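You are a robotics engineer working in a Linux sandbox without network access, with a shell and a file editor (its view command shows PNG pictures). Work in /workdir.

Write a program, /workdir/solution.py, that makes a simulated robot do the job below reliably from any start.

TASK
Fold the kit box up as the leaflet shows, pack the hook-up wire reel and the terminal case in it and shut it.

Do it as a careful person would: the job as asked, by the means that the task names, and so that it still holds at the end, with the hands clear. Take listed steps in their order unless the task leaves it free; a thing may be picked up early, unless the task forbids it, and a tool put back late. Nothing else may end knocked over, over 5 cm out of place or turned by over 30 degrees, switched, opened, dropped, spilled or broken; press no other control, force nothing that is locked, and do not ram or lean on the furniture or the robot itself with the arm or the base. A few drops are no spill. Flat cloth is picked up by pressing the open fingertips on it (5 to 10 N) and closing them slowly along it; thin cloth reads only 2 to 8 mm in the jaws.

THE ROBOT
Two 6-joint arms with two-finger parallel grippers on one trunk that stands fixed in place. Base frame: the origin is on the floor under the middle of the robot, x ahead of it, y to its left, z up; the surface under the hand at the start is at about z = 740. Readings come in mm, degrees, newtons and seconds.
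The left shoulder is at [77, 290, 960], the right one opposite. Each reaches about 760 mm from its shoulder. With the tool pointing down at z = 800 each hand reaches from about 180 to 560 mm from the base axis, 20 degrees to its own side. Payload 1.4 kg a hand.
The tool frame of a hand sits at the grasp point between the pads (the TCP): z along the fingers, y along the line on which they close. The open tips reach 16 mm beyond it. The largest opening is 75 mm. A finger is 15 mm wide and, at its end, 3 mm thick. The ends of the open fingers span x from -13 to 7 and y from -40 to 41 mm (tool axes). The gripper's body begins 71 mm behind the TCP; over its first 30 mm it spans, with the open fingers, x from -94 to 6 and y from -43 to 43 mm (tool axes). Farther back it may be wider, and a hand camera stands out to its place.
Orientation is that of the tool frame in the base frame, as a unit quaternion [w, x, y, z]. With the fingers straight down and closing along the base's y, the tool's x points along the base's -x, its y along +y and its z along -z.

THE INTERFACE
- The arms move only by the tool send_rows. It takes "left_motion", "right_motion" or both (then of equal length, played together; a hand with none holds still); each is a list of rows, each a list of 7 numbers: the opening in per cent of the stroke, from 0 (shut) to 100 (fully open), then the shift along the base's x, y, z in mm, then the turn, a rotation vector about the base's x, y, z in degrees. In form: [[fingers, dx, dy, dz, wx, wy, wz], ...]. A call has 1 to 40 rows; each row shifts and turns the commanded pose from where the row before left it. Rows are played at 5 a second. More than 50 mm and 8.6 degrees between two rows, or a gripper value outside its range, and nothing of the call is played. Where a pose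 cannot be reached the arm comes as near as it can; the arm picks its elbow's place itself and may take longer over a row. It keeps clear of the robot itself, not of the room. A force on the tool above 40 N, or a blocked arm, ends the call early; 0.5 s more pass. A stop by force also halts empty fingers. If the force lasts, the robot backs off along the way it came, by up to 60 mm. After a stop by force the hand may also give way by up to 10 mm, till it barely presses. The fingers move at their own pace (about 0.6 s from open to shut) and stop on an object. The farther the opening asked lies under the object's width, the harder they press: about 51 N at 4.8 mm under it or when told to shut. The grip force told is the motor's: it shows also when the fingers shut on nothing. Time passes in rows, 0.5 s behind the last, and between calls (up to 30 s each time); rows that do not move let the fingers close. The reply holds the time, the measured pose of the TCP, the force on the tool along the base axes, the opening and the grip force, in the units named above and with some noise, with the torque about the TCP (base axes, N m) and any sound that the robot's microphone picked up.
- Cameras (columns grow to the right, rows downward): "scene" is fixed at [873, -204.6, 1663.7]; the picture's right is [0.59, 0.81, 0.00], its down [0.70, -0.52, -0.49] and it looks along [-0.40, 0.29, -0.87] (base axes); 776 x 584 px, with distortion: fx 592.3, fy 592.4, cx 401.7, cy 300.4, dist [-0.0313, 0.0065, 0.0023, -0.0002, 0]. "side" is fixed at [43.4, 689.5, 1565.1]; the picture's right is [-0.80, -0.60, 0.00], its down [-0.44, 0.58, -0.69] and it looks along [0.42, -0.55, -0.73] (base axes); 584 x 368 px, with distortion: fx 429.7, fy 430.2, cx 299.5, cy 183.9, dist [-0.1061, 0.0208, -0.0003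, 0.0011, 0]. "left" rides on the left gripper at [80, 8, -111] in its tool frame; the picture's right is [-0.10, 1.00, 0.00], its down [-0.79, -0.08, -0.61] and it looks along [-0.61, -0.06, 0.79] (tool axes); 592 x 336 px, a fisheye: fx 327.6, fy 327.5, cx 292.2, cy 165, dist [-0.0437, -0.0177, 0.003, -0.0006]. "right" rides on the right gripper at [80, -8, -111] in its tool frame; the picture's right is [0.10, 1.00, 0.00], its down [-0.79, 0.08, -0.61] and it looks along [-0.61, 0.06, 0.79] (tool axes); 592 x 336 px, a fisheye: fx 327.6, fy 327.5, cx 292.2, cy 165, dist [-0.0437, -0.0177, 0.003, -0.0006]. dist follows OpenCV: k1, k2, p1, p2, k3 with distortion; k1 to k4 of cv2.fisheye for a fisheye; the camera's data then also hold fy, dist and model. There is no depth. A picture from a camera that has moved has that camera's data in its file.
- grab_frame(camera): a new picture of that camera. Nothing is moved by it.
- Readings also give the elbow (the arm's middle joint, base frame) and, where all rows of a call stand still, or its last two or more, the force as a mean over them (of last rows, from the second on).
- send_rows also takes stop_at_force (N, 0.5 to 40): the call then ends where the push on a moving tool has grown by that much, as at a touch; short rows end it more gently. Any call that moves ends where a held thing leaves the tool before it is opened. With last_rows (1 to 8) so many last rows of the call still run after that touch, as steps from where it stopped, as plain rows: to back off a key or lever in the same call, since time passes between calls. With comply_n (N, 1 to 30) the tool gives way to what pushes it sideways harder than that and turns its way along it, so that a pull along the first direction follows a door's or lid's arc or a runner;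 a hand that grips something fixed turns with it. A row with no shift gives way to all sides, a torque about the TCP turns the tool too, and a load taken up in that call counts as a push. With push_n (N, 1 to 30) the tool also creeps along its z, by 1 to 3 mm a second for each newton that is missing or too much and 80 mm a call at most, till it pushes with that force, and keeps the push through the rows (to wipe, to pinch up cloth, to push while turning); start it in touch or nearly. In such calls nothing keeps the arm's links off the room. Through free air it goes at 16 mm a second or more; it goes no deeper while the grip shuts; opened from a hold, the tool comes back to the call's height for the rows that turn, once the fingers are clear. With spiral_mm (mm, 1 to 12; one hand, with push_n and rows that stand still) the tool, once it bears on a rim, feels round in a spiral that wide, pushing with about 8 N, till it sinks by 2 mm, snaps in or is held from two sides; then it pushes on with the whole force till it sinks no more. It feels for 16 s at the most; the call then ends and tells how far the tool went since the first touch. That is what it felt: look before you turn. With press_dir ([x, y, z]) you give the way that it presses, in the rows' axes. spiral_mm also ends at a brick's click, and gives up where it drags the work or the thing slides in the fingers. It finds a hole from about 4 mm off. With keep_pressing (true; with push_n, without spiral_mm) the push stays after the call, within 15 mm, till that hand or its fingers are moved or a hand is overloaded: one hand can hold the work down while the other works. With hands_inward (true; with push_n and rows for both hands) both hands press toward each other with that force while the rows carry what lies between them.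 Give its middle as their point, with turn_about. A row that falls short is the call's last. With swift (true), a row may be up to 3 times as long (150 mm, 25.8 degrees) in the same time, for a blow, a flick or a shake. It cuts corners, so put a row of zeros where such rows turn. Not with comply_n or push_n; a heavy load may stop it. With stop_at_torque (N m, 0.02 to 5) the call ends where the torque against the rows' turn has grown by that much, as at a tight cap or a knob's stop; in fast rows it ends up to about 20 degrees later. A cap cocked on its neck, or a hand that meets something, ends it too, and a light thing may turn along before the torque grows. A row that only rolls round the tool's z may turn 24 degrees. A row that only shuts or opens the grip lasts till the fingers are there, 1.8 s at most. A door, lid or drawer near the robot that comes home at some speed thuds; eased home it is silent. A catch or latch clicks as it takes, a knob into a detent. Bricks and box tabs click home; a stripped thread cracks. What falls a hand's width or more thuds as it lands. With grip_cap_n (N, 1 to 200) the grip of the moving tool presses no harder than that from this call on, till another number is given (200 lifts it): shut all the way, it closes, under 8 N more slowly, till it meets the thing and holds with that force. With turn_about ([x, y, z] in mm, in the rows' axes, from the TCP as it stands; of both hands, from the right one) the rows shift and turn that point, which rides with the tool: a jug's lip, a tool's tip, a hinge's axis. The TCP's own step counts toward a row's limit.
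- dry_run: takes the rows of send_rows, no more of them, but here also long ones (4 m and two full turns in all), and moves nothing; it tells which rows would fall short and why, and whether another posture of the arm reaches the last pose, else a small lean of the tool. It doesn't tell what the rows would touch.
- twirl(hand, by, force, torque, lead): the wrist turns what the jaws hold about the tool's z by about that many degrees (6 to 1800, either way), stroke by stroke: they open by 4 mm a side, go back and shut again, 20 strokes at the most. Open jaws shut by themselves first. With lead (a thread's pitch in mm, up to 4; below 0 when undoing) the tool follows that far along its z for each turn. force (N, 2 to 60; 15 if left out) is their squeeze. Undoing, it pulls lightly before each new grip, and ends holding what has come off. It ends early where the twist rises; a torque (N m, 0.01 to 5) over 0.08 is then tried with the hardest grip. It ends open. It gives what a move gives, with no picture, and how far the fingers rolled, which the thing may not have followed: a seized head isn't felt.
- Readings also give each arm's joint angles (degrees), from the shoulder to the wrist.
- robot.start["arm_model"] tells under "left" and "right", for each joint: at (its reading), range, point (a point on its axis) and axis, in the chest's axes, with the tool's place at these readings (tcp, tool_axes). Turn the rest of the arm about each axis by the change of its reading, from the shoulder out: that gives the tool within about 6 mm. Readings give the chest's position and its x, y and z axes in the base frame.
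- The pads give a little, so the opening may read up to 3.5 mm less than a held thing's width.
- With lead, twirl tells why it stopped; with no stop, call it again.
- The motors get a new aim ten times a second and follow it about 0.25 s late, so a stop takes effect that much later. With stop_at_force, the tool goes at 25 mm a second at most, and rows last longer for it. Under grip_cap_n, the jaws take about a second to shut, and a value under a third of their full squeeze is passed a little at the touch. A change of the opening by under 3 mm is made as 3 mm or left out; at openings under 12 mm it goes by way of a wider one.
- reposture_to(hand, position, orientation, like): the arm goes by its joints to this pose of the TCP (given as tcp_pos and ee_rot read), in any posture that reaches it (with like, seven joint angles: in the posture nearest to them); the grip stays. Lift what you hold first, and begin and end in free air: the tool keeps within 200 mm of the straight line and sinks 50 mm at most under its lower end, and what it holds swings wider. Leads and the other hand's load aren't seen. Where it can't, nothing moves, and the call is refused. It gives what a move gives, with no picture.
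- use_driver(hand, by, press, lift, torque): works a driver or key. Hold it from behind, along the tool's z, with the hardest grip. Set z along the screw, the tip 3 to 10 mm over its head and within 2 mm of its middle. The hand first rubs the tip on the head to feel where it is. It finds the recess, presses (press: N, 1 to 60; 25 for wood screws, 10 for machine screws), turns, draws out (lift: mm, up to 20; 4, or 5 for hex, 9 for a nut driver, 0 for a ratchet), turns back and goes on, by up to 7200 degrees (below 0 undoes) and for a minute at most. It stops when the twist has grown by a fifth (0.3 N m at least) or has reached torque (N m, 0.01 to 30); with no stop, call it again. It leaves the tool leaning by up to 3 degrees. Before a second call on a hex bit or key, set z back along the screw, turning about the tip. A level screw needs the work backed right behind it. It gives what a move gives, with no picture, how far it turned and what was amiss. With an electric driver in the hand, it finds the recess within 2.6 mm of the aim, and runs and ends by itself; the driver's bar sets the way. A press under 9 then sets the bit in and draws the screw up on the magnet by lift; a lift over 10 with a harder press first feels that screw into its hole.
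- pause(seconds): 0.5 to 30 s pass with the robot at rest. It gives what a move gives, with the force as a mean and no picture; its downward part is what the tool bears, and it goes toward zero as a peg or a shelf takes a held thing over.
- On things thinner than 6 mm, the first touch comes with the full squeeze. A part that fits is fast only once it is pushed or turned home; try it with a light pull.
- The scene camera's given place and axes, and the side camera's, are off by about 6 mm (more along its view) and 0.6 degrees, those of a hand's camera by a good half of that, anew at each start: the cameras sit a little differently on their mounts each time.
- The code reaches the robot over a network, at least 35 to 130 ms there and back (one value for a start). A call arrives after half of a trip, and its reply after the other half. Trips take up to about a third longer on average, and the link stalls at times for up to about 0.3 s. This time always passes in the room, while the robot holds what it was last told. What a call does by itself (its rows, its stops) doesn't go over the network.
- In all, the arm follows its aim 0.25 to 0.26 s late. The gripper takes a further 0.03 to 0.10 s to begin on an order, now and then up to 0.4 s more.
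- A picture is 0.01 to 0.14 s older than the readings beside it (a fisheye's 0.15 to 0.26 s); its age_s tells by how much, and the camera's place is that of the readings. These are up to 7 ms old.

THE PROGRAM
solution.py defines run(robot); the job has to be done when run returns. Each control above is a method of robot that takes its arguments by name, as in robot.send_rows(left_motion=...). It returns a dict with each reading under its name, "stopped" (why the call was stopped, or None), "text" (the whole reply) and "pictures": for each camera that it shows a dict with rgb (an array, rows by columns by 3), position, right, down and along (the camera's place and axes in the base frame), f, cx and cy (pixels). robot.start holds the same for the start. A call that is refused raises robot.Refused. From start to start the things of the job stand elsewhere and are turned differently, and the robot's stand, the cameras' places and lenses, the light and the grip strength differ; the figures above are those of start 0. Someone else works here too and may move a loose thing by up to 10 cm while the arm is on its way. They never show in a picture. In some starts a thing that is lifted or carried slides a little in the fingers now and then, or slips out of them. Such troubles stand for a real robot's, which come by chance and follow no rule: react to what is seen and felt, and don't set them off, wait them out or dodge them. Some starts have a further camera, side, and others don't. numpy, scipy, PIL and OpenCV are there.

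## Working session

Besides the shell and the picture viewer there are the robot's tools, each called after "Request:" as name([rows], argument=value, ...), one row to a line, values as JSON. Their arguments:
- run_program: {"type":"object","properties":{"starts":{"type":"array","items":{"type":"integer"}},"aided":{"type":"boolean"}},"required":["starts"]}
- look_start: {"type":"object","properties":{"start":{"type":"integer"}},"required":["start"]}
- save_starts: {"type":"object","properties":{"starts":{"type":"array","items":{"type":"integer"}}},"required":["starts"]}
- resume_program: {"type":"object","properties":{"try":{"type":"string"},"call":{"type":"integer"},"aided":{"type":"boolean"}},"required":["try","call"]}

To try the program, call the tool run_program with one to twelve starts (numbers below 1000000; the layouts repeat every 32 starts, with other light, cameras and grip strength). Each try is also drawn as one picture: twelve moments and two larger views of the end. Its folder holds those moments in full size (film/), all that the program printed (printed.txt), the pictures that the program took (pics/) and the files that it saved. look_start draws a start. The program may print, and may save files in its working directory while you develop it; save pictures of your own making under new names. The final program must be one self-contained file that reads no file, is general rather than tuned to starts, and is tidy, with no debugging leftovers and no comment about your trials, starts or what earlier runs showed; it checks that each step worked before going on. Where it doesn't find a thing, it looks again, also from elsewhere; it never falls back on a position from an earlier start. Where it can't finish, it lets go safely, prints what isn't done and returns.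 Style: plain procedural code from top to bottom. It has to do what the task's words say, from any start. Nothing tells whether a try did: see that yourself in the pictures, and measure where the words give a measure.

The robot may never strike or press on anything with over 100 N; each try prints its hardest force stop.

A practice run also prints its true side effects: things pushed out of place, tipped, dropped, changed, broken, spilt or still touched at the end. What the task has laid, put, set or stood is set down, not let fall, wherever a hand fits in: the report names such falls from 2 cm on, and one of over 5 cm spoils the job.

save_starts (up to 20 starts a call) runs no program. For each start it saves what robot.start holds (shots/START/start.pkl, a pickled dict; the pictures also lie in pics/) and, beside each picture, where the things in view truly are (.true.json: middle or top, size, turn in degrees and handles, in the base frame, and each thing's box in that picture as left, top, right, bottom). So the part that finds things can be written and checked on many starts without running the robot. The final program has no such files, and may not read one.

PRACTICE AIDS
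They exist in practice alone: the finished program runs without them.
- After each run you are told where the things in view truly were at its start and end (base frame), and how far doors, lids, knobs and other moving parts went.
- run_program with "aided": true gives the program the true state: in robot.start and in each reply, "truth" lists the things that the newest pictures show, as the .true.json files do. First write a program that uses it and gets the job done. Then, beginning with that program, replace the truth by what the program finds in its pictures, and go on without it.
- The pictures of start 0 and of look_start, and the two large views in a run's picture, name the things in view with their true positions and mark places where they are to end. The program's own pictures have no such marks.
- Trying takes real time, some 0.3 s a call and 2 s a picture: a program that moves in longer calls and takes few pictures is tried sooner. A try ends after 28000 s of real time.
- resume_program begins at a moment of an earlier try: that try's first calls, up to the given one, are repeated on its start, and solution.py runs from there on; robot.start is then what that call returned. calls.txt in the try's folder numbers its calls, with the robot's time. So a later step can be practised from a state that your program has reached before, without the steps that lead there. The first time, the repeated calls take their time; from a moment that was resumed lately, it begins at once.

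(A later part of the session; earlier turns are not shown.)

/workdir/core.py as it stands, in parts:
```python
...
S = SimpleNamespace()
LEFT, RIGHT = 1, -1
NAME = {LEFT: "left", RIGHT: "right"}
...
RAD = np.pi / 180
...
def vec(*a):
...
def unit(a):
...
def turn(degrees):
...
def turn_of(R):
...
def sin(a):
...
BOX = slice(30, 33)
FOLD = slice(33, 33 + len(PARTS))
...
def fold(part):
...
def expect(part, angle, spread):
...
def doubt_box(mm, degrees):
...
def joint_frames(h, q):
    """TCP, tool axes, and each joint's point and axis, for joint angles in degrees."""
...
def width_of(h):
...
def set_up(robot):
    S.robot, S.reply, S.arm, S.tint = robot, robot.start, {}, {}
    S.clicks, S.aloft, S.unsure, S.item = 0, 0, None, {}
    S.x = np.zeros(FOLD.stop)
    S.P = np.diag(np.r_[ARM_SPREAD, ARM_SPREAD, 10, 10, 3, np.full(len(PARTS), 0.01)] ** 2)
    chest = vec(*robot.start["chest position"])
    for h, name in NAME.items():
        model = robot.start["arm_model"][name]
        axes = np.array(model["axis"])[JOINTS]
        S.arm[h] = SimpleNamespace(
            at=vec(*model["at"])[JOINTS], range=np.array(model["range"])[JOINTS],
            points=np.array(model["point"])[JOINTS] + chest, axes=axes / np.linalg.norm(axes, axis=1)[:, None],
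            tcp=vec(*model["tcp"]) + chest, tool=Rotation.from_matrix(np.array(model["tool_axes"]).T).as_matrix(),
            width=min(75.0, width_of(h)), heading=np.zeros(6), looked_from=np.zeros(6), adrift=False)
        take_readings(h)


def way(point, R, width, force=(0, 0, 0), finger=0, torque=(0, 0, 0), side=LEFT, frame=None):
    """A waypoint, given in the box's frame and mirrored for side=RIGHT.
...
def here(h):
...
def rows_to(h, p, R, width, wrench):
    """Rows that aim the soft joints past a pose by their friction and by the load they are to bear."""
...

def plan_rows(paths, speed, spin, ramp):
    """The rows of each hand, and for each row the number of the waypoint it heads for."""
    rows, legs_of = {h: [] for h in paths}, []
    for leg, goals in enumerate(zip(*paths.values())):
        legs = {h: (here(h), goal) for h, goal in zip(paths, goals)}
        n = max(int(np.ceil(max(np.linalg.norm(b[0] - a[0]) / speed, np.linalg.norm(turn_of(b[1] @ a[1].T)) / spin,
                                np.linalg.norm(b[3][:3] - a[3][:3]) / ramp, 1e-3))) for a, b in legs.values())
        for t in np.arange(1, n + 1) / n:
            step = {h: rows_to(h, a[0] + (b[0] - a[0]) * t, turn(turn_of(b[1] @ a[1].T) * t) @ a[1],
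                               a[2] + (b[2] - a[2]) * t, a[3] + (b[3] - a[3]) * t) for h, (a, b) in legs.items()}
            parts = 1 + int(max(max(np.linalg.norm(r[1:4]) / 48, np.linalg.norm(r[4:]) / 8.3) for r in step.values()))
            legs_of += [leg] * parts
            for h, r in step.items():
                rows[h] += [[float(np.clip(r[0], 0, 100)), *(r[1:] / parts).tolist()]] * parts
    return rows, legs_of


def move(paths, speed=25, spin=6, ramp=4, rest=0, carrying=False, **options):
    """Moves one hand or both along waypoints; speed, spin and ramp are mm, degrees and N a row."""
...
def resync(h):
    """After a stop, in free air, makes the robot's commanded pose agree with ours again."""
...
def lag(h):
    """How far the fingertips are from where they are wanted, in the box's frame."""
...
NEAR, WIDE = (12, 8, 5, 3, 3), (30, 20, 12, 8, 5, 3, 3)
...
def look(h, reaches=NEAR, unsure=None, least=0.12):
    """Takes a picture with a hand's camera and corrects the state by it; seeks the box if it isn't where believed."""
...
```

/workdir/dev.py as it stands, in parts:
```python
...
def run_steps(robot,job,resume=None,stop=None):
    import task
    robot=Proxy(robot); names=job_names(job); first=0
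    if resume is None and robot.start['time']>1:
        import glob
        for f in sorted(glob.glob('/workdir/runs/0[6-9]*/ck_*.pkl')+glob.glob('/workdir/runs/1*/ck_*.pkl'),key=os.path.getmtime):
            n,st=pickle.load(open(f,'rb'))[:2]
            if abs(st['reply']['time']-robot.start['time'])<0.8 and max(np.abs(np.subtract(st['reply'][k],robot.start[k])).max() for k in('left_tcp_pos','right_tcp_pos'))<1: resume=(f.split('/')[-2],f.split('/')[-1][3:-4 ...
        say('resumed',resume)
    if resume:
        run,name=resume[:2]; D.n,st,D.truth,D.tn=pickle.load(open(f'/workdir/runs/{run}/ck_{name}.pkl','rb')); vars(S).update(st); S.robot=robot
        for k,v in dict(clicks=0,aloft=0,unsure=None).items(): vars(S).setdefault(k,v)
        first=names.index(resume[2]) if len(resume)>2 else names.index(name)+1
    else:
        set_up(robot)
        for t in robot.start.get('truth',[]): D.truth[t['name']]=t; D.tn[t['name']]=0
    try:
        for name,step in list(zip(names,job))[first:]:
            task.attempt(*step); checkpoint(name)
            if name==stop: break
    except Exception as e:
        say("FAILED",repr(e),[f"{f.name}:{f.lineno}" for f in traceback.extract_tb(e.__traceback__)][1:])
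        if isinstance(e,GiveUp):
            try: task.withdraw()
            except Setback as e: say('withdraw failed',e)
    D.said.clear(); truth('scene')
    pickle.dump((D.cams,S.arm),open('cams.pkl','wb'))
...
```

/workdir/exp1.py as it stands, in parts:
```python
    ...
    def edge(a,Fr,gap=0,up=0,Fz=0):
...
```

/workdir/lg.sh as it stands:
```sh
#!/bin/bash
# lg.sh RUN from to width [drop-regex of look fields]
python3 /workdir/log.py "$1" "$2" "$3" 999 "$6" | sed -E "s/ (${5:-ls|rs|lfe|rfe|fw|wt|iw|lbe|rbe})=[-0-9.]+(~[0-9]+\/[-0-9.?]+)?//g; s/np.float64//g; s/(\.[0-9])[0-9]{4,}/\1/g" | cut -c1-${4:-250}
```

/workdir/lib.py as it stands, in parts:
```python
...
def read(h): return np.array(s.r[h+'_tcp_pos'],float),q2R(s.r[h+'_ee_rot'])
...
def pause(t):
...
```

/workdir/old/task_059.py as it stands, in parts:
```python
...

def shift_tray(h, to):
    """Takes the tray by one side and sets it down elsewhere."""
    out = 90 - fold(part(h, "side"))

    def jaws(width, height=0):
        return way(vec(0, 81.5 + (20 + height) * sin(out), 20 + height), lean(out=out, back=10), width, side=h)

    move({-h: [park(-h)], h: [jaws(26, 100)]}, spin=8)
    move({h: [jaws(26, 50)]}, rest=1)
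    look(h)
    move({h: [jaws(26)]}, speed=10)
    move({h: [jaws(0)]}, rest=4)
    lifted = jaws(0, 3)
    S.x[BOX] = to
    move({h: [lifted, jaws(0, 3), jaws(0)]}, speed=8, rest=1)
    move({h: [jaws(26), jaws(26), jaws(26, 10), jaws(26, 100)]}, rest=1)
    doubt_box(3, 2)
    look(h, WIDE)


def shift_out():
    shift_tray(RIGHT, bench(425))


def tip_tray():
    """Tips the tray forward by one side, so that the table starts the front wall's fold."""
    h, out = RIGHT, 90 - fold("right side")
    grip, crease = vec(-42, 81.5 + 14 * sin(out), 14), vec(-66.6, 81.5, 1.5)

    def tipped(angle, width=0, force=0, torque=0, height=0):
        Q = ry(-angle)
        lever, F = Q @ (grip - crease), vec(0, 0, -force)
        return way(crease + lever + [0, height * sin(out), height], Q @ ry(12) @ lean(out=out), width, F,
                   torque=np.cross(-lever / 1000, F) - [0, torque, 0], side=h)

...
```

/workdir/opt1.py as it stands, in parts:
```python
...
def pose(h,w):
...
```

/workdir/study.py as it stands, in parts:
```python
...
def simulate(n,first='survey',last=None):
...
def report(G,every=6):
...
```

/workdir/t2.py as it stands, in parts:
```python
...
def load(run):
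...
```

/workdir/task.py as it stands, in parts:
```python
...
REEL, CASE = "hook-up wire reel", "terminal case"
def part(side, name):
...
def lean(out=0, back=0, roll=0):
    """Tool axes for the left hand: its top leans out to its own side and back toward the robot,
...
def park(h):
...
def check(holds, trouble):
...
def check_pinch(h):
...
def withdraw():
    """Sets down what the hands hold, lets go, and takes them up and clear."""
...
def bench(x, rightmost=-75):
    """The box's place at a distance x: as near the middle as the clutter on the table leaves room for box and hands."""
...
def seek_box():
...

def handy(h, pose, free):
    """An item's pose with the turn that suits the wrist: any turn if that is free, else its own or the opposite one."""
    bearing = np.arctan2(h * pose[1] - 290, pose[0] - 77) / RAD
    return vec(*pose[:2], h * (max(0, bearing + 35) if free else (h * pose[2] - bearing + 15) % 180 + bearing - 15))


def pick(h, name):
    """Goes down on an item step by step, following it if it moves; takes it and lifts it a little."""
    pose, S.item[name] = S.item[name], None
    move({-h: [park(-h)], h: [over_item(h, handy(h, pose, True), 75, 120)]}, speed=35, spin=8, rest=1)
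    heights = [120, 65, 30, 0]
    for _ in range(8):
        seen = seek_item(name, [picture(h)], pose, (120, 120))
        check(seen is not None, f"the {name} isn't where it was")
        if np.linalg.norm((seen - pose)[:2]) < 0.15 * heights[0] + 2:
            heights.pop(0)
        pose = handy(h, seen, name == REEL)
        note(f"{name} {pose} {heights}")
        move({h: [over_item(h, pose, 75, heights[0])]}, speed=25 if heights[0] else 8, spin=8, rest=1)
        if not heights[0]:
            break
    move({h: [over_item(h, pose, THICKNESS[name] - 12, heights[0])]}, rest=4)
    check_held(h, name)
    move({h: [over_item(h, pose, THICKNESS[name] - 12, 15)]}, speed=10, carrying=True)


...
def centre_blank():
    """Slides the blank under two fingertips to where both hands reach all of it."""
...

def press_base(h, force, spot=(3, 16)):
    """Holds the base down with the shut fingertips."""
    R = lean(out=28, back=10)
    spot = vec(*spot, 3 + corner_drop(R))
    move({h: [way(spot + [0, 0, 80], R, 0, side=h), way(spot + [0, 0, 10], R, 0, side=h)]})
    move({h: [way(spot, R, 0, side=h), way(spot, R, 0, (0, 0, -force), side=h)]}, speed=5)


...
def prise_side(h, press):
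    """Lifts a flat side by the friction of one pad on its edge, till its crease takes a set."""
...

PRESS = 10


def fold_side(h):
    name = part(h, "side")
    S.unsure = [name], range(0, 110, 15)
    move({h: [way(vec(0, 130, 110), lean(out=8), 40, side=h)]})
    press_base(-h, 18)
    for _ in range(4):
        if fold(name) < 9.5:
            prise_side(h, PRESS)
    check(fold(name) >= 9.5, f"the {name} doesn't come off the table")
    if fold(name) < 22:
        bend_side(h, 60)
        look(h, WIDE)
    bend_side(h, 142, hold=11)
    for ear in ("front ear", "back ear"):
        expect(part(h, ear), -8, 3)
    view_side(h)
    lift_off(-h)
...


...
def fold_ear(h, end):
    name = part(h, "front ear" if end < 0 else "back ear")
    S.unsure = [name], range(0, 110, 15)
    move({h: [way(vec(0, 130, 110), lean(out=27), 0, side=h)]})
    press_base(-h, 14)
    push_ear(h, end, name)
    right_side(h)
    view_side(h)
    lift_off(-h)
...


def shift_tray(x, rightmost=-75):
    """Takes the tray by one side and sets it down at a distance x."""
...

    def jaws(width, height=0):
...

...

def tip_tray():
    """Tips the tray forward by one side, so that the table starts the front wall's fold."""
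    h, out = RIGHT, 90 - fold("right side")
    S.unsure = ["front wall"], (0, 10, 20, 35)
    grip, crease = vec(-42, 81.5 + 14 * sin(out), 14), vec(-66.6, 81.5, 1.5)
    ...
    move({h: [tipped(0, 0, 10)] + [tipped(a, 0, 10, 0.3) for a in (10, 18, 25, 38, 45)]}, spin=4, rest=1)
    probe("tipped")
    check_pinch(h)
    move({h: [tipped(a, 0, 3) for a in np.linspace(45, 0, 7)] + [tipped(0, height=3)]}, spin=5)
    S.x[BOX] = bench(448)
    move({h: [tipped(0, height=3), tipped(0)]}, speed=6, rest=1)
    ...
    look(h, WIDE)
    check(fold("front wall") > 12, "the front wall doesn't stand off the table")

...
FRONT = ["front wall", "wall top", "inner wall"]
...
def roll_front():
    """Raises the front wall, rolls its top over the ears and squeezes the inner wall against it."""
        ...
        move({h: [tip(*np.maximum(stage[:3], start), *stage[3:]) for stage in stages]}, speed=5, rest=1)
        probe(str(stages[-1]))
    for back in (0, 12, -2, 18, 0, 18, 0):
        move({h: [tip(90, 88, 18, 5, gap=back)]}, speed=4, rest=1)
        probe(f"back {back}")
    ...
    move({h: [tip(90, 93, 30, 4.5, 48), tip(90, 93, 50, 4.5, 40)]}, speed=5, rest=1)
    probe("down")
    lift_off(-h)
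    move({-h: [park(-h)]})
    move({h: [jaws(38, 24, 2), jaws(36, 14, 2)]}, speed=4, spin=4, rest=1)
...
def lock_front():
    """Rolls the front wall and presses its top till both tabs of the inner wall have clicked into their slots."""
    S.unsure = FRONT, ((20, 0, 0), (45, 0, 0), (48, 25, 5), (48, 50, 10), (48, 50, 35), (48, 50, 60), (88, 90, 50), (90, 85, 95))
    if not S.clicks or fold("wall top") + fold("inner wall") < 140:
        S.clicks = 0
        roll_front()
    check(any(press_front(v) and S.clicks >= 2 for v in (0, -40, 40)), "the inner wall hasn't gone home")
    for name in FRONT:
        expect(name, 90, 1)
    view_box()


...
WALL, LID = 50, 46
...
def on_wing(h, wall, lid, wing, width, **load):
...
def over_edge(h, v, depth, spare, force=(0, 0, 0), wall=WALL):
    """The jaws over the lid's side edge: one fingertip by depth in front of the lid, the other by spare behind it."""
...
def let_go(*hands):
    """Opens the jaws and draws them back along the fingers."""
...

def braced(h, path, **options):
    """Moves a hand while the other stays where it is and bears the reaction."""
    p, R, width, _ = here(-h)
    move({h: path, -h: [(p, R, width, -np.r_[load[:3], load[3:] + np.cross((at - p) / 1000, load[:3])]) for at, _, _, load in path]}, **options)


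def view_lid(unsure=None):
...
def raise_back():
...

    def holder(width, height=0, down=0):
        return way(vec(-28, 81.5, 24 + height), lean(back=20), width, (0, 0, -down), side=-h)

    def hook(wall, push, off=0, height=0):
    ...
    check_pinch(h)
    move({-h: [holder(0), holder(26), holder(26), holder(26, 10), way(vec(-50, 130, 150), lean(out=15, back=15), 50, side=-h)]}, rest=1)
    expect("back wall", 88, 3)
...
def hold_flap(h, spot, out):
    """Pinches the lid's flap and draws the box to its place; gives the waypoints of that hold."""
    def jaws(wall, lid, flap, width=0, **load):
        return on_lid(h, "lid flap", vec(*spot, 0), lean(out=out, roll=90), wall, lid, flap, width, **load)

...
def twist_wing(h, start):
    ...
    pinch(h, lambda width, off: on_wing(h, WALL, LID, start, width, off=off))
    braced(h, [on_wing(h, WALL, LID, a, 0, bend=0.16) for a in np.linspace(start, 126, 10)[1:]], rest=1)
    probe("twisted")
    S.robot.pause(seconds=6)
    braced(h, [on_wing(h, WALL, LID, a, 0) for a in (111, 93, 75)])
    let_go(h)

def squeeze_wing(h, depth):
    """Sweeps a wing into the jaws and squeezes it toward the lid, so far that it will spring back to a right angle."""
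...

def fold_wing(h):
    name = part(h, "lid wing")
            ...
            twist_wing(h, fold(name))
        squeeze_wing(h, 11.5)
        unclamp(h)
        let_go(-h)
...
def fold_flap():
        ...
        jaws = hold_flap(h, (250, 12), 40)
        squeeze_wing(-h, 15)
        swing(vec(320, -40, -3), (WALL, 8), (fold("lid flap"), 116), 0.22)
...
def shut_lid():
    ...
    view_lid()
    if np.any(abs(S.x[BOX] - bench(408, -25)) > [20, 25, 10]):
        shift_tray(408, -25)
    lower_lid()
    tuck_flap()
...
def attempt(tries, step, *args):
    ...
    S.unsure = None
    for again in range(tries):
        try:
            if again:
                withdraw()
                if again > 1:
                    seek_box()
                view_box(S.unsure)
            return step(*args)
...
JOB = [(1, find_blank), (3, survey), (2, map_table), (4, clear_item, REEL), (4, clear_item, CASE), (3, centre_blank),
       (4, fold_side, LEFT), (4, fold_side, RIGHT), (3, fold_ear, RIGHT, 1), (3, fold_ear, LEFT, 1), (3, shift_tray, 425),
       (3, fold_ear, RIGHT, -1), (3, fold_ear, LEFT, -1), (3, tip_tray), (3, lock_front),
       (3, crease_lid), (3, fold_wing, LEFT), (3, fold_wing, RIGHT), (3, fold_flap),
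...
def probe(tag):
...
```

```bash
cd /workdir && python3 - <<'E'
import re
def sub(s,a,b,n=1):
    assert s.count(a)==n,(a,s.count(a)); return s.replace(a,b)
c=open('core.py').read()
c=sub(c,'''def plan_rows(paths, speed, spin, ramp):
    """The rows of each hand, and for each row the number of the waypoint it heads for."""
    rows, legs_of = {h: [] for h in paths}, []
    for leg, goals in enumerate(zip(*paths.values())):
        legs = {h: (here(h), goal) for h, goal in zip(paths, goals)}
        n = max(int(np.ceil(max(np.linalg.norm(b[0] - a[0]) / speed, np.linalg.norm(turn_of(b[1] @ a[1].T)) / spin,
                                np.linalg.norm(b[3][:3] - a[3][:3]) / ramp, 1e-3))) for a, b in legs.values())
        for t in np.arange(1, n + 1) / n:
            step = {h: rows_to(h, a[0] + (b[0] - a[0]) * t, turn(turn_of(b[1] @ a[1].T) * t) @ a[1],
                               a[2] + (b[2] - a[2]) * t, a[3] + (b[3] - a[3]) * t) for h, (a, b) in legs.items()}
''','''def swivel(h, R):
    """The turn that takes a hand to an orientation: the long way round where the wrist would else wind up."""
    q, w = S.arm[h].q, turn_of(R @ here(h)[1].T)
    return w - 360 * unit(w) if abs(q[5] + w @ joint_frames(h, q)[3][5]) > 180 else w


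def plan_rows(paths, speed, spin, ramp):
    """The rows of each hand, and for each row the number of the waypoint it heads for."""
    rows, legs_of = {h: [] for h in paths}, []
    for leg, goals in enumerate(zip(*paths.values())):
        legs = {h: (here(h), goal, swivel(h, goal[1])) for h, goal in zip(paths, goals)}
        n = max(int(np.ceil(max(np.linalg.norm(b[0] - a[0]) / speed, np.linalg.norm(w) / spin,
                                np.linalg.norm(b[3][:3] - a[3][:3]) / ramp, 1e-3))) for a, b, w in legs.values())
        for t in np.arange(1, n + 1) / n:
            step = {h: rows_to(h, a[0] + (b[0] - a[0]) * t, turn(w * t) @ a[1],
                               a[2] + (b[2] - a[2]) * t, a[3] + (b[3] - a[3]) * t) for h, (a, b, w) in legs.items()}
''')
open('core.py','w').write(c)

s=open('task.py').read()
# items
s=sub(s,'''def handy(h, pose, free):
    """An item's pose with the turn that suits the wrist: any turn if that is free, else its own or the opposite one."""
    bearing = np.arctan2(h * pose[1] - 290, pose[0] - 77) / RAD
    return vec(*pose[:2], h * (max(0, bearing + 35) if free else (h * pose[2] - bearing + 15) % 180 + bearing - 15))
''','''def handy(h, pose, free, near=None):
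    """An item's pose with a turn that suits the wrist: any if that is free, else its own or the opposite one, whichever is nearer."""
    bearing = np.arctan2(h * pose[1] - 290, pose[0] - 77) / RAD
    near = h * (bearing + 73) if near is None else near
    return vec(*pose[:2], h * max(0, bearing + 35) if free else (pose[2] - near + 90) % 180 + near - 90)
''')
s=sub(s,"pose = handy(h, seen, name == REEL)\n","pose = handy(h, seen, name == REEL, pose[2] if heights[0] < 65 else None)\n")
# centre_blank / bring_box
s=sub(s,'''def fold_side(h):
    name = part(h, "side")
    S.unsure = [name], range(0, 110, 15)
''','''def fold_side(h):
    name = part(h, "side")
    bring_box(345)
    S.unsure = [name], range(0, 110, 15)
''')
s=sub(s,"PRESS = 10\n\n\n","")
s=sub(s,'''    for _ in range(4):
        if fold(name) < 9.5:
            prise_side(h, PRESS)
''','''    for _ in range(4):
        if fold(name) < 9.5:
            prise_side(h, 10 - S.again % 2)
''')
s=sub(s,'''    name = part(h, "front ear" if end < 0 else "back ear")
    S.unsure = [name], range(0, 110, 15)
''','''    name = part(h, "front ear" if end < 0 else "back ear")
    if fold(name) > 80 and fold(part(h, "side")) > 79:
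        return
    bring_box(425 if end < 0 else 345)
    S.unsure = [name], range(0, 110, 15)
''')
a=s.index("def shift_tray("); b=s.index("def tip_tray(")
s=s[:a]+s[b:]
s=sub(s,'''def press_base(h, force''','''def shift_tray(h, to):
    """Takes the tray by a side that stands, and sets it down at a place."""
    out = 90 - fold(part(h, "side"))
    u, back = (-25, 18) if fold("back wall") > 30 else (0, 10)

    def jaws(width, height=0):
        return way(vec(u, 81.5 + (20 + height) * sin(out), 20 + height), lean(out=out, back=back), width, side=h)

    move({-h: [park(-h)], h: [jaws(26, 100)]}, spin=8)
    move({h: [jaws(26, 50)]}, rest=1)
    look(h)
    move({h: [jaws(26)]}, speed=10)
    move({h: [jaws(0)]}, rest=4)
    check_pinch(h)
    lifted = jaws(0, 3)
    S.x[BOX] = to
    move({h: [lifted, jaws(0, 3), jaws(0)]}, speed=8, rest=1, carrying=True)
    move({h: [jaws(26), jaws(26), jaws(26, 10), jaws(26, 100)]}, rest=1)
    doubt_box(3, 2)
    look(h, WIDE)
    check(np.all(abs(S.x[BOX] - to) < [15, 15, 7]), "the tray isn't in its place")


def bring_box(x, rightmost=-75):
    """Brings the box to its place at a distance x, unless it is there."""
    to, standing = bench(x, rightmost), [h for h in (RIGHT, LEFT) if fold(part(h, "side")) > 75]
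    if np.any(abs(S.x[BOX] - to) > [20, 25, 10]):
        if standing:
            shift_tray(standing[0], to)
        else:
            centre_blank()


def press_base(h, force''')
s=sub(s,'''def tip_tray():
    """Tips the tray forward by one side, so that the table starts the front wall's fold."""
    h, out = RIGHT, 90 - fold("right side")
''','''def ready_front(x):
    """Makes sure that both front ears are in and that the tray stands at a distance x."""
    for h in (RIGHT, LEFT):
        fold_ear(h, -1)
    bring_box(x)


def tip_tray():
    """Tips the tray forward by one side, so that the table starts the front wall's fold."""
    if fold("front wall") > 14:
        return
    ready_front(425)
    h, out = RIGHT, 90 - fold("right side")
''')
s=sub(s,'''    probe("tipped")
    check_pinch(h)
''','''    probe("tipped")
    check_pinch(h)
    slipped = np.linalg.norm(lag(h)) > 12
''')
s=sub(s,'''    check(fold("front wall") > 12, "the front wall doesn't stand off the table")''','''    check(not slipped, "the tray has slipped in the fingers")
    check(fold("front wall") > 14, "the front wall doesn't stand off the table")''')
s=sub(s,'''        probe(str(stages[-1]))
    for back in''','''        probe(str(stages[-1]))
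        check(np.linalg.norm(lag(h)) < 15, "the finger has lost the front wall")
    for back in''')
s=sub(s,'''    probe("down")
''','''    probe("down")
    check(abs(lag(h)[2]) < 14, "the inner wall doesn't come down")
''')
s=sub(s,'''    S.unsure = FRONT, ((20, 0, 0), (45, 0, 0), (48, 25, 5), (48, 50, 10), (48, 50, 35), (48, 50, 60), (88, 90, 50), (90, 85, 95))
    if not S.clicks or fold("wall top") + fold("inner wall") < 140:
        S.clicks = 0
        roll_front()
''','''    if not S.clicks or fold("wall top") + fold("inner wall") < 140:
        if fold("front wall") < 60:
            tip_tray()
            ready_front(448)
        S.clicks = 0
        S.unsure = FRONT, ((5, 0, 0), (20, 0, 0), (45, 0, 0), (48, 25, 5), (48, 50, 10), (48, 50, 35), (48, 50, 60), (88, 90, 50), (90, 85, 95))
        roll_front()
''')
# lid
s=sub(s,'''def braced(h, path, **options):
    """Moves a hand while the other stays where it is and bears the reaction."""
    p, R, width, _ = here(-h)
    move({h: path, -h: [(p, R, width, -np.r_[load[:3], load[3:] + np.cross((at - p) / 1000, load[:3])]) for at, _, _, load in path]}, **options)
''','''def braced(paths, **options):
    """Moves hands along paths; one that has none stays where it is and bears the reaction."""
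    h = next(iter(paths))
    p, R, width, _ = here(-h)
    reaction = [(p, R, width, -np.r_[load[:3], load[3:] + np.cross((at - p) / 1000, load[:3])]) for at, _, _, load in paths[h]]
    move({-h: reaction, **paths}, **options)
''')
s=sub(s,'''    def holder(width, height=0, down=0):
        return way(vec(-28, 81.5, 24 + height), lean(back=20), width, (0, 0, -down), side=-h)
''','''    def holder(width, height=0, down=0, out=2):
        return way(vec(-28, 81.5 + 24 * sin(out), 24 + height), lean(out=out, back=20), width, (0, 0, -down), side=-h)
''')
s=sub(s,'''    move({-h: [holder(0), holder(26), holder(26), holder(26, 10), way(''','''    move({-h: [holder(0, down=10, out=7)]}, spin=3, rest=1)
    probe("spread")
    move({-h: [holder(0), holder(26), holder(26), holder(26, 10), way(''')
s=sub(s,"braced(h, [on_wing(h, WALL, LID, a, 0, bend=0.16) for a in np.linspace(start, 126, 10)[1:]], rest=1)","braced({h: [on_wing(h, WALL, LID, a, 0, bend=0.16) for a in np.linspace(start, 126, 10)[1:]]}, rest=1)")
s=sub(s,"braced(h, [on_wing(h, WALL, LID, a, 0) for a in (111, 93, 75)])","braced({h: [on_wing(h, WALL, LID, a, 0) for a in (111, 93, 75)]})")
a=s.index("def squeeze_wing("); b=s.index("def fold_wing(")
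s=s[:a]+'''def squeeze_wings(hands, depth):
    """Sweeps wings into the jaws and squeezes them toward the lid, so far that they will spring back to a right angle."""
    move({h: [over_edge(h, 135, 27, 16), over_edge(h, 102, 27, 16)] for h in hands}, spin=8, rest=1)
    probe("regrip")
    sweep = (88, 16, 0.5, 0), (78, 16, 2, 0), (68, 12, 3, 0.5), (54, 4, 3, 1)
    braced({h: [over_edge(h, v, 27, spare, (back, -push, 0)) for v, spare, push, back in sweep] for h in hands}, speed=5, rest=1)
    probe("swept")
    braced({h: [over_edge(h, 50, 20, 1.5, (0, -1, 0)), over_edge(h, 48, depth, 1.5)] for h in hands}, speed=3, rest=4, grip_cap_n=15)
    probe(f"squeezed")
    check(all(width_of(h) < 21 for h in hands), "a wing hasn't gone into the jaws")


def unclamp(*hands):
    """Lets wings spring back with the fingertip on their face, where it can't catch their edge."""
    move({h: [over_edge(h, v, depth, 2) for v, depth in ((54, 14), (60, 17), (68, 22), (78, 24), (92, 24))] for h in hands}, speed=4)
    move({h: [over_edge(h, 135, 24, 10)] for h in hands}, rest=1, grip_cap_n=200)
    for h in hands:
        resync(h)


'''+s[b:]
s=sub(s,'''        squeeze_wing(h, 11.5)
''','''        squeeze_wings([h], 11.5)
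        S.robot.pause(seconds=3)
''')
s=sub(s,"squeeze_wing(-h, 15)","squeeze_wings([-h], 15)")
s=sub(s,'''    if np.any(abs(S.x[BOX] - bench(408, -25)) > [20, 25, 10]):
        shift_tray(408, -25)
''','''    bring_box(408, -25)
    if S.again:
        squeeze_wings(NAME, 10)
        S.robot.pause(seconds=6)
        unclamp(*NAME)
        view_lid()
''')
s=sub(s,'''    for again in range(tries):
        try:
            if again:
                withdraw()
                if again > 1:
                    seek_box()
''','''    for S.again in range(tries):
        try:
            if S.again:
                withdraw()
                S.P[FOLD, FOLD] += np.diag(4.0 ** 2 * (S.x[FOLD] > 5))
                if S.again > 1:
                    seek_box()
''')
s=sub(s," (3, shift_tray, 425),\n       (3, fold_ear, RIGHT, -1), (3, fold_ear, LEFT, -1), (3, tip_tray), (3, lock_front),","\n       (3, fold_ear, RIGHT, -1), (3, fold_ear, LEFT, -1), (3, tip_tray), (4, lock_front),")
open('task.py','w').write(s)
E
grep -n "checkpoint" runs/066_start44/out.txt | tail -4; ./lg.sh 066_start44 packcase finish 230 | head -60
```

```text
238:== checkpoint packreel call 408 t=742.2 cpu=31
247:== checkpoint packcase call 423 t=765.8 cpu=32
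262:== checkpoint shut_lid call 445 t=797.1 cpu=35
265:== checkpoint finish call 447 t=801.6 cpu=35
# 066_start44
[425] look l 145/218 off0.00 box [407.1 -17 -0.7] err [-2.9 -2 0.3] bw=42~1/? l=50~2/? llw=84~1/87.5 rlw=92~1/95.8 lf=66~6/66.9
[426] look r 130/211 off0.00 box [406.8 -17 -0.9] err [-3.2 -2 0.1] bw=41~1/? l=50~1/? llw=84~1/87.5 rlw=91~1/95.8 lf=66~6/66.9
[429] (72, (50.2), 2, 0, 40) l: tip[-69.6 -11.4 30 ] lag[0.9 -1.4 -0 ] F[-2.5 0.6 0.1] w0.0 r: tip[71.9 -10.6 60.6] lag[-3.3 -0.1 -1.4] F[2.8 -0.7 -0.8] w50.5 T bw=82.5 box=(413, -15, 741, -2, 0)
[431] (88, (52.2), 3, 0, 46) l: tip[-69.4 -11.3 29.9] lag[1.1 -1.3 -0.1] F[-3.2 1.2 0.6] w0.0 r: tip[59.4 -8.5 75.2] lag[4.2 2 12.4] F[4.4 -0.2 3.2] w59.8 T bw=86.3 l=45.0
[433] (87, 56, 2, 0.9, 54) l: tip[-69.3 -11.4 30 ] lag[1.2 -1.4 0 ] F[-4.3 0.7 0.7] w0.0 r: tip[58.8 -7.6 79.1] lag[6.9 2.9 14.8] F[4.7 1.8 2.8] w65.8 T 
[435] (85, 66, 0.5, 1.2, 56) l: tip[-69.3 -11.8 30 ] lag[1.2 -1.8 0 ] F[-2.7 1.7 2.4] w0.0 r: tip[60.7 -6.7 81.9] lag[10.5 3.8 20.1] F[2.9 0.1 4.9] w66.0 T bw=87.1
[436] SETBACK the wings don't go into the box ['shut_lid:878', 'lower_lid:830', 'check:37'] T 
[444] look l 158/232 off0.00 box [397.1 -29.3 -11.4] err [-4.9 -0.3 -0.4] bw=100~1/? l=82~1/46.6 llw=84~1/85.4 rlw=91~1/95.7 lf=90~5/66.6
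[445] look r 135/235 off0.00 box [397.5 -29.8 -11.5] err [-4.5 -0.8 -0.5] l=81~1/46.6 llw=84~1/85.4 rlw=91~1/95.7 lf=90~5/66.6
== checkpoint shut_lid call 445 t=797.1 cpu=35
[446] end T llw=85.4 l=46.6 box=(402, -29, 741, -11, 0)
== checkpoint finish call 447 
```

```bash
cd /workdir && cat solution.py && timeout 500 python3 study.py "[9,10,16,23]" 2>&1 | tail -8
```

```text
import sys; sys.path.insert(0,'/workdir')
from dev import *
import task
hook(task)
def run(robot):
    run_steps(robot,task.JOB)
    G=simulate(n,last=sys.argv[2] if len(sys.argv)>2 else None); o=[]
  File "/workdir/study.py", line 33, in simulate
    if G.step!='map_table': f(*args)
                            ~^^^^^^^
  File "/workdir/task.py", line 417, in fold_side
    prise_side(h, 10 - S.again % 2)
                       ^^^^^^^
AttributeError: 'types.SimpleNamespace' object has no attribute 'again'
```

```bash
cd /workdir && sed -i 's/S.clicks, S.aloft, S.unsure, S.item = 0, 0, None, {}/S.clicks, S.aloft, S.again, S.unsure, S.item = 0, 0, 0, None, {}/' core.py && sed -i 's/for k,v in dict(clicks=0,aloft=0,unsure=None)/for k,v in dict(clicks=0,aloft=0,again=0,unsure=None)/' dev.py && timeout 550 python3 study.py "[9,10,16,23]" 2>&1 | tail -8
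```

```text
9 -15.0 -15.0 [] fold_wingL:lim(10, 'r', 5) shut_lid:gap20
10 -15.0 -15.0 [] fold_wingL:lim(10, 'r', 5) shut_lid:gap21
16 -15.0 -15.0 [] fold_wingL:lim(11, 'r', 5) fold_wingR:lim(11, 'l', 5) shut_lid:gap21
23 -15.0 -15.0 [] fold_wingL:lim(10, 'r', 5) shut_lid:gap22
```

```bash
cd /workdir && cat > t13.py <<'E'
from study import *
for n in (0,1,8,18,21):
    G=simulate(n,last='packcase'); G.log=[]; G.step='again'; G.bad=set()
    for k,a in (('back wall',44),('lid',48),('lid flap',66)): expect(k,a,1)
    task.view_lid(); task.squeeze_wings(NAME,10); task.unclamp(*NAME); task.view_lid()
    print(n,S.x[BOX],G.bad,report(G,3))
E
timeout 550 python3 t13.py
```

```text
0 [408. -15.   0.] set() {'again': [78, 126, (20, 'l', 5), (-435, 'l')]}
1 [408. -20.   0.] set() {'again': [78, 126, (20, 'l', 5), (-438, 'l')]}
8 [408. -20.   0.] set() {'again': [78, 126, (20, 'l', 5), (-438, 'l')]}
18 [408. -20.   0.] set() {'again': [78, 126, (20, 'l', 5), (-438, 'l')]}
21 [408. -20.   0.] set() {'again': [78, 126, (20, 'l', 5), (-438, 'l')]}
```

Request:
resume_program(try="066_start44", call=423, aided=true)

```text
start 44: the program ran to its end; ended at 880 s after 76 calls; force stops 0; side effects: none; picture: runs/069_start44/film.png
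truly, at the start (base frame, mm): kit box middle [443.0, -77.0, 741.0], turned -79.0 degrees; hook-up wire reel middle [390.0, -268.0, 749.0], turned -87.0 degrees; kit box inside top [445.0, -76.0, 743.0], turned -79.0 degrees; terminal case middle [394.0, 233.0, 749.0], turned -106.0 degrees; kit box right front ear middle [372.0, -198.0, 741.0], turned to -0.0 degrees (shut 90.0, open 0.0); kit box wall top middle [327.0, -99.0, 741.0], turned to -0.0 degrees (shut 90.0, open 0.0); kit box inner wall middle [301.0, -104.0, 741.0], turned to 0.0 degrees (shut 90.0, open 0.0); kit box front wall middle [354.0, -94.0, 741.0], turned to -0.0 degrees (shut 90.0, open 0.0); kit box left front ear middle [333.0, 10.0, 741.0], turned to -0.0 degrees (shut 90.0, open 0.0); kit box right side middle [463.0, -181.0, 741.0], turned to -0.0 degrees (shut 90.0, open 0.0); kit box left side middle [424.0, 27.0, 741.0], turned to -0.0 degrees (shut 90.0, open 0.0); kit box right back ear middle [552.0, -164.0, 741.0], turned to 0.0 degrees (shut 90.0, open 0.0); kit box back wall middle [533.0, -60.0, 741.0], turned to -0.0 degrees (shut 90.0, open 0.0); kit box left back ear middle [512.0, 44.0, 741.0], turned to 0.0 degrees (shut 90.0, open 0.0); kit box right lid wing middle [637.0, -137.0, 741.0], turned to 0.0 degrees (shut 90.0, open 0.0); kit box lid middle [617.0, -44.0, 741.0], turned to -0.0 degrees (shut 90.0, open 0.0)
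truly, at the end (base frame, mm): kit box middle [422.0, -25.0, 741.0], turned -90.0 degrees; hook-up wire reel middle [420.0, -52.0, 752.0], turned -44.0 degrees; kit box inside top [424.0, -25.0, 743.0], turned -90.0 degrees; terminal case middle [422.0, 7.0, 752.0], turned -89.0 degrees; kit box right front ear middle [359.0, -77.0, 766.0], turned to 89.6 degrees (shut 90.0, open 0.0); kit box right side middle [422.0, -107.0, 766.0], turned to 89.4 degrees (shut 90.0, open 0.0); kit box wall top middle [359.0, -25.0, 790.0], turned to 88.2 degrees (shut 90.0, open 0.0); kit box left side middle [423.0, 56.0, 766.0], turned to 91.1 degrees (shut 90.0, open 0.0); kit box front wall middle [356.0, -25.0, 766.0], turned to 89.4 degrees (shut 90.0, open 0.0); kit box inner wall middle [363.0, -25.0, 766.0], turned to 91.0 degrees (shut 90.0, open 0.0); kit box left front ear middle [359.0, 27.0, 765.0], turned to 89.6 degrees (shut 90.0, open 0.0); kit box right lid wing middle [537.0, -101.0, 834.0], turned to 95.5 degrees (shut 90.0, open 0.0); kit box right back ear middle [487.0, -80.0, 766.0], turned to 87.2 degrees (shut 90.0, open 0.0); kit box left lid wing middle [538.0, 53.0, 834.0], turned to 86.0 degrees (shut 90.0, open 0.0); kit box left back ear middle [487.0, 29.0, 765.0], turned to 86.9 degrees (shut 90.0, open 0.0); kit box lid flap middle [563.0, -25.0, 895.0], turned to 66.6 degrees (shut 90.0, open 0.0)
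truly, parts that move: kit box right front ear turns from 90 (shut) to 0 (open) degrees: -0 at the start, -16.8 to 148.5 on the way, 89.6 at the end; kit box wall top turns from 90 (shut) to 0 (open) degrees: -0 at the start, -0 to 95.6 on the way, 88.2 at the end; kit box inner wall turns from 90 (shut) to 0 (open) degrees: 0 at the start, 0 to 107.1 on the way, 91 at the end; kit box front wall turns from 90 (shut) to 0 (open) degrees: -0 at the start, -0 to 91.7 on the way, 89.4 at the end; kit box left front ear turns from 90 (shut) to 0 (open) degrees: -0 at the start, -14.7 to 150.7 on the way, 89.6 at the end; kit box right side turns from 90 (shut) to 0 (open) degrees: -0 at the start, -0 to 142.2 on the way, 89.4 at the end; kit box left side turns from 90 (shut) to 0 (open) degrees: -0 at the start, -0 to 141.6 on the way, 91.1 at the end; kit box right back ear turns from 90 (shut) to 0 (open) degrees: 0 at the start, -16.8 to 148.8 on the way, 87.2 at the end
```

```bash
cd /workdir && ./lg.sh 069_start44 packcase finish 260 'lfe|rfe|fw|wt|iw|lbe|rbe' | head -70 || cat runs/069_start44/out.txt
```

```text
069_start44 never reached
```

```bash
cd /workdir && sed -E 's/np.float64//g; s/(\.[0-9])[0-9]{4,}/\1/g' runs/069_start44/out.txt | cut -c1-330 | head -80
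```

```text
resumed ('066_start44', 'packcase')
[425]   look l 148/217 off0.00 box [406.9 -16.9  -0.8] err [-3.1 -1.9  0.2] ls=90~0/91.2 rfe=87~0/89.6 lbe=84~0/87.7 fw=91~0/89.4 wt=90~1/88.4 iw=90~1/90.8 bw=42~1/? l=50~2/? llw=84~1/87.5 rlw=92~1/95.8 lf=66~6/66.9
[426]   look r 134/211 off0.00 box [406.6 -16.9  -1. ] err [-3.4 -1.9  0. ] ls=90~0/91.2 rfe=87~0/89.6 lbe=84~0/87.7 fw=91~0/89.4 wt=90~1/88.4 iw=90~1/90.8 bw=42~1/? l=50~1/? llw=84~1/87.5 rlw=91~1/95.8 lf=66~6/66.9
[429] (72, (49.7), 2, 0, 40) l: tip[-69.5 -10.3  29.9] lag[ 0.9 -0.3 -0.1] F[-2.3  1.1  0.8] w0.0 r: tip[ 72.  -10.6  60.8] lag[-3.2 -0.1 -1.3] F[ 4.3 -0.3  0. ] w50.5
      T bw=82.5 fw=89.4 iw=90.8 lbe=89.3 lfe=89.6 llw=87.5 l=45.5 rbe=89.0 rfe=89.6 rlw=95.8 rs=89.1 wt=88.3 box=(413.0, -15.0, 741.0, -2.0, 0)
[431] (88, (51.7), 3, 0, 46) l: tip[-69.4 -10.2  29.8] lag[ 1.1 -0.2 -0.2] F[-4.3  1.2  2. ] w0.0 r: tip[60.1 -8.8 74.9] lag[ 4.8  1.7 12. ] F[ 4.8 -0.4  1.6] w59.7
      T bw=86.3 fw=90.5 lf=66.8 rfe=90.7
[433] (87, 56, 2, 0.9, 54) l: tip[-69.2 -10.2  29.8] lag[ 1.3 -0.2 -0.2] F[-3.7  0.8  1.5] w0.0 r: tip[58.6 -7.5 79.8] lag[ 6.7  3.  15.4] F[6.4 1.7 2. ] w65.7
      T l=44.8
[435] (85, 66, 0.5, 1.2, 56) l: tip[-69.3 -10.6  29.9] lag[ 1.2 -0.6 -0.1] F[-3.1  1.8  2.2] w0.0 r: tip[60.6 -6.7 82.7] lag[10.4  3.8 20.9] F[3.5 0.7 4.6] w65.8
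      T 
[436] SETBACK the wings don't go into the box ['shut_lid:920', 'lower_lid:868', 'check:37']
      T bw=87.0
[444]   look l 131/182 off0.02 box [396.  -31.5 -11.9] err [-4.  -0.5 -0.9] ls=89~2/91.1 rs=87~1/89.1 lfe=90~2/89.6 rfe=88~2/89.6 lbe=85~3/? rbe=86~2/87.3 fw=91~2/89.4 wt=90~4/88.2 iw=90~4/91.0 bw=46~2/? l=49~2/46.6 llw=84~4/85.5 rlw=91~2/95.7 lf=68~5/66.6
[445]   look r 125/192 off0.00 box [396.4 -32.3 -12.2] err [-3.6 -1.3 -1.2] ls=92~1/91.1 lfe=89~2/89.6 rfe=89~1/89.6 lbe=85~1/? rbe=85~1/87.3 fw=91~1/89.4 wt=91~4/88.2 iw=90~4/91.0 bw=43~1/? l=51~1/46.6 llw=83~2/85.5 rlw=92~1/95.7 lf=68~5/66.6
[447]   look l 119/178 off0.01 box [397.  -32.8 -12.4] err [-3.  -1.8 -1.4] ls=92~1/91.1 lfe=89~2/89.6 rfe=89~1/89.6 lbe=85~1/? rbe=86~1/87.3 fw=91~1/89.4 wt=91~4/88.2 iw=90~4/91.0 bw=42~1/? l=52~2/46.6 llw=84~2/85.5 rlw=92~1/95.7 lf=68~5/66.6
[448]   look r 136/207 off0.00 box [396.3 -32.4 -12.2] err [-3.7 -1.4 -1.2] lfe=89~1/89.6 rfe=88~1/89.6 lbe=85~1/? rbe=86~1/87.3 fw=91~1/89.4 wt=91~4/88.2 iw=90~4/91.0 bw=42~1/? l=53~1/46.6 llw=83~2/85.5 rlw=92~1/95.7 lf=68~5/66.6
[451]   look r 95/166 off0.00 box [395.5 -32.4 -12.3] err [-4.5 -1.4 -1.3] lfe=89~1/89.6 rfe=89~1/89.6 lbe=86~1/? rbe=85~1/87.3 fw=91~1/89.4 wt=91~4/88.2 iw=90~4/91.0 bw=43~1/46.5 l=52~1/46.6 llw=84~1/? rlw=92~1/95.7 lf=69~5/66.6
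[456]   look r 104/155 off0.00 box [409.2 -18.3   0.1] err [-4.8 -2.3  0.1] lfe=88~1/89.6 rfe=88~1/89.6 rbe=86~1/87.3 fw=91~1/89.4 wt=91~4/88.2 iw=90~4/91.0 bw=44~1/46.3 l=51~1/46.4 llw=84~1/? rlw=92~1/95.7 lf=69~5/66.6
[457] regrip l: tip[ 82.7 101.8 110.2] lag[-1.7 -0.2  1. ] F[ 1.5 -0.5 -0.4] w42.0 r: tip[  82.3 -102.7  105.2] lag[-2.1 -0.7 -4. ] F[ 3.2 -1.9 -1. ] w43.0
      T bw=46.3 lbe=87.7 llw=85.5 ls=91.1 l=46.4 rbe=87.3 rfe=89.6 box=(414.0, -16.0, 741.0, 0.0, 0)
[459] swept l: tip[ 86.4  66.1 108. ] lag[ 8.  12.1 -0.6] F[0.7 6.2 0. ] w40.2 r: tip[ 89.  -67.8 108.1] lag[ 10.6 -13.8  -0.5] F[ 1.8 -6.7  0.3] w39.1
      T bw=41.2 llw=89.2 l=53.4 rlw=110.0 box=(423.0, -27.0, 743.0, 1.0, 1)
[461] squeezed l: tip[ 91.7  64.1 104.2] lag[ 6.1 16.1 -5.2] F[-2.   5.7  1. ] w40.4 r: tip[ 91.1 -67.8 102.4] lag[  5.5 -19.8  -6.9] F[-0.8 -6.2  0.8] w39.3
      T bw=35.2 llw=91.3 l=58.2 box=(422.0, -25.0, 742.0, 0.0, 0)
[462] SETBACK a wing hasn't gone into the jaws ['shut_lid:916', 'squeeze_wings:777', 'check:37']
      T 
      items [([420.0, -52.0, 752.0], 46.0, 0), ([421.0, 7.0, 752.0], 1.0, 0)]
      items [([420.0, -52.0, 752.0], 46.0, 0), ([421.0, 7.0, 752.0], 1.0, 0)]
      items [([420.0, -52.0, 752.0], 46.0, 0), ([421.0, 7.0, 752.0], 1.0, 0)]
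      items [([420.0, -52.0, 752.0], 46.0, 0), ([421.0, 7.0, 752.0], 1.0, 0)]
[476]   look l 172/274 off0.00 box [419.4 -26.   -1. ] err [-2.6 -1.  -1. ] ls=96~1/91.1 rs=89~1/89.4 lfe=91~2/89.6 rfe=84~1/89.6 lbe=83~1/87.2 rbe=84~2/87.2 fw=90~2/89.4 wt=91~5/88.2 iw=91~6/91.0 bw=36~2/? l=47~2/? llw=84~4/87.6 rlw=94~2/95.8 lf=64~2/66.6
[477]   look r 94/217 off0.00 box [418.8 -26.2  -1. ] err [-3.2 -1.2 -1. ] ls=96~0/91.1 rs=89~1/89.4 lfe=91~2/89.6 rfe=85~1/89.6 lbe=84~1/87.2 rbe=84~1/87.2 fw=91~1/89.4 wt=92~5/88.2 iw=91~6/91.0 bw=35~1/? l=47~1/? llw=82~2/87.6 rlw=94~2/95.8 lf=64~1/66.6
[479]   look l 166/266 off0.00 box [418.8 -26.2  -1.1] err [-3.2 -1.2 -1.1] ls=96~0/91.1 lfe=91~2/89.6 rfe=85~1/89.6 lbe=84~1/87.2 rbe=84~1/87.2 fw=91~1/89.4 wt=92~5/88.2 iw=91~5/91.0 bw=35~1/? l=47~1/? llw=82~2/87.6 rlw=93~1/95.8 lf=64~1/66.6
[480]   look r 132/248 off0.00 box [418.2 -26.2  -1. ] err [-3.8 -1.2 -1. ] ls=96~0/91.1 lfe=91~2/89.6 rfe=85~1/89.6 lbe=84~1/87.2 rbe=84~1/87.2 fw=91~1/89.4 wt=93~5/88.2 iw=91~5/91.0 bw=35~1/? l=48~1/? llw=82~1/87.6 rlw=94~1/95.8 lf=64~1/66.6
[481] regrip l: tip[ 82.7 100.7 111.1] lag[-1.7 -1.3  1.9] F[ 0.6 -0.1 -1.1] w42.0 r: tip[  81.6 -100.8  107.2] lag[-2.8  1.2 -2. ] F[ 1.6 -0.5 -0.4] w42.1
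      T bw=37.6 llw=87.6 l=45.9 rlw=95.8 box=(422.0, -25.0, 741.0, 0.0, 0)
[483] swept l: tip[ 77.8  44.4 114.4] lag[-0.6 -9.6  5.8] F[ 1.3  0.7 -0.3] w30.4 r: tip[ 79.  -43.8 114.9] lag[ 0.6 10.2  6.3] F[ 2.2 -0.6 -0.6] w30.6
      T bw=32.6 lbe=86.9 l=35.3
[485] squeezed l: tip[ 83.2  45.4 108.7] lag[-2.4 -2.6 -0.6] F[-1.4  0.1  0.3] w11.1 r: tip[ 82.8 -46.7 108. ] lag[-2.8  1.3 -1.4] F[-3.1  0.   0.6] w15.6
      T 
[491]   look l 171/264 off0.00 box [418.7 -26.6  -0.8] err [-3.3 -1.6 -0.8] ls=96~0/91.1 lfe=91~2/89.6 rfe=85~1/89.6 lbe=84~1/86.9 rbe=84~1/87.2 fw=91~1/89.4 wt=93~5/88.2 iw=91~5/91.0 bw=29~1/? l=40~1/? llw=82~1/86.0 rlw=94~1/95.5 lf=64~1/66.6
[492]   look r 148/251 off0.00 box [418.4 -27.2  -0.9] err [-3.6 -2.2 -0.9] ls=96~0/91.1 lfe=91~2/89.6 rfe=85~1/89.6 lbe=84~1/86.9 rbe=84~1/87.2 fw=91~1/89.4 wt=93~5/88.2 iw=91~5/91.0 bw=29~1/? l=39~1/? llw=82~1/86.0 rlw=94~1/95.5 lf=64~1/66.6
[492] SETBACK the right hand can't reach [ 555. -150.  778.] ['shut_lid:920', 'lower_lid:861', 'move:335', 'plan_rows:322', 'rows_to:295']
      T fw=89.4 llw=86.0
FAILED GiveUp('it went wrong too often') ['attempt:945']
      T fw=89.4 iw=91.0 lbe=86.9 lfe=89.6 llw=86.0 ls=91.1 lf=66.6 rbe=87.2 rfe=89.6 rlw=95.5 rs=89.4 wt=88.2 box=(422.0, -25.0, 741.0, 0.0, 0)
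```

```bash
cd /workdir && cat > t13.py <<'E'
from study import *
for n in (0,8,18):
  G=simulate(n,last='packcase'); st={h:dict(vars(S.arm[h])) for h in NAME}; x=S.x.copy()
  for spot,out in (((245,45),78),((250,12),40),((250,30),60)):
   for h in NAME:
    for k in NAME: vars(S.arm[k]).update(st[k])
    S.x=x.copy()
    G.log=[]; G.step='again'; G.bad=set()
    for k,a in (('back wall',44),('lid',48),('lid flap',66)): expect(k,a,1)
    task.view_lid(); task.hold_flap(-h,spot,out); task.squeeze_wings([h],10); task.unclamp(h); task.let_go(-h); task.view_lid()
    print(n,spot,out,NAME[h],S.x[BOX],G.bad,report(G,3))
E
timeout 550 python3 t13.py
```

```text
0 (245, 45) 78 left [375. -15.   0.] set() {'again': [86, 98, (9, 'r', 4), (-435, 'l')]}
0 (245, 45) 78 right [375. -15.   0.] set() {'again': [73, 97, (7, 'l', 4), (-435, 'l')]}
0 (250, 12) 40 left [375. -15.   0.] set() {'again': [54, 115, (14, 'r', 3), (-435, 'l')]}
0 (250, 12) 40 right [375. -15.   0.] set() {'again': [54, 118, (19, 'l', 3), (-435, 'l')]}
0 (250, 30) 60 left [375. -15.   0.] set() {'again': [69, 107, (9, 'r', 3), (-435, 'l')]}
0 (250, 30) 60 right [375. -15.   0.] set() {'again': [70, 104, (13, 'l', 3), (-435, 'l')]}
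8 (245, 45) 78 left [375. -15.   0.] set() {'again': [86, 98, (9, 'r', 4), (-438, 'l')]}
8 (245, 45) 78 right [375. -15.   0.] set() {'again': [69, 98, (8, 'l', 4), (-438, 'l')]}
8 (250, 12) 40 left [375. -15.   0.] set() {'again': [54, 115, (14, 'r', 3), (-438, 'l')]}
8 (250, 12) 40 right [375. -15.   0.] set() {'again': [54, 115, (20, 'l', 3), (-438, 'l')]}
8 (250, 30) 60 left [375. -15.   0.] set() {'again': [68, 107, (9, 'r', 3), (-438, 'l')]}
8 (250, 30) 60 right [375. -15.   0.] set() {'again': [69, 107, (13, 'l', 4), (-438, 'l')]}
18 (245, 45) 78 left [375. -50.   0.] set() {'again': [91, 98, (9, 'r', 3), (-438, 'l')]}
18 (245, 45) 78 right [375. -50.   0.] set() {'again': [84, 102, (9, 'l', 4), (-438, 'l')]}
18 (250, 12) 40 left [375. -50.   0.] set() {'again': [54, 114, (9, 'r', 3), (-438, 'l')]}
18 (250, 12) 40 right [375. -50.   0.] set() {'again': [46, 115, (13, 'r', 6), (-438, 'l')]}
18 (250, 30) 60 left [375. -50.   0.] set() {'again': [81, 104, (7, 'r', 3), (-438, 'l')]}
18 (250, 30) 60 right [375. -50.   0.] set() {'again': [75, 102, (13, 'l', 4), (-438, 'l')]}
```

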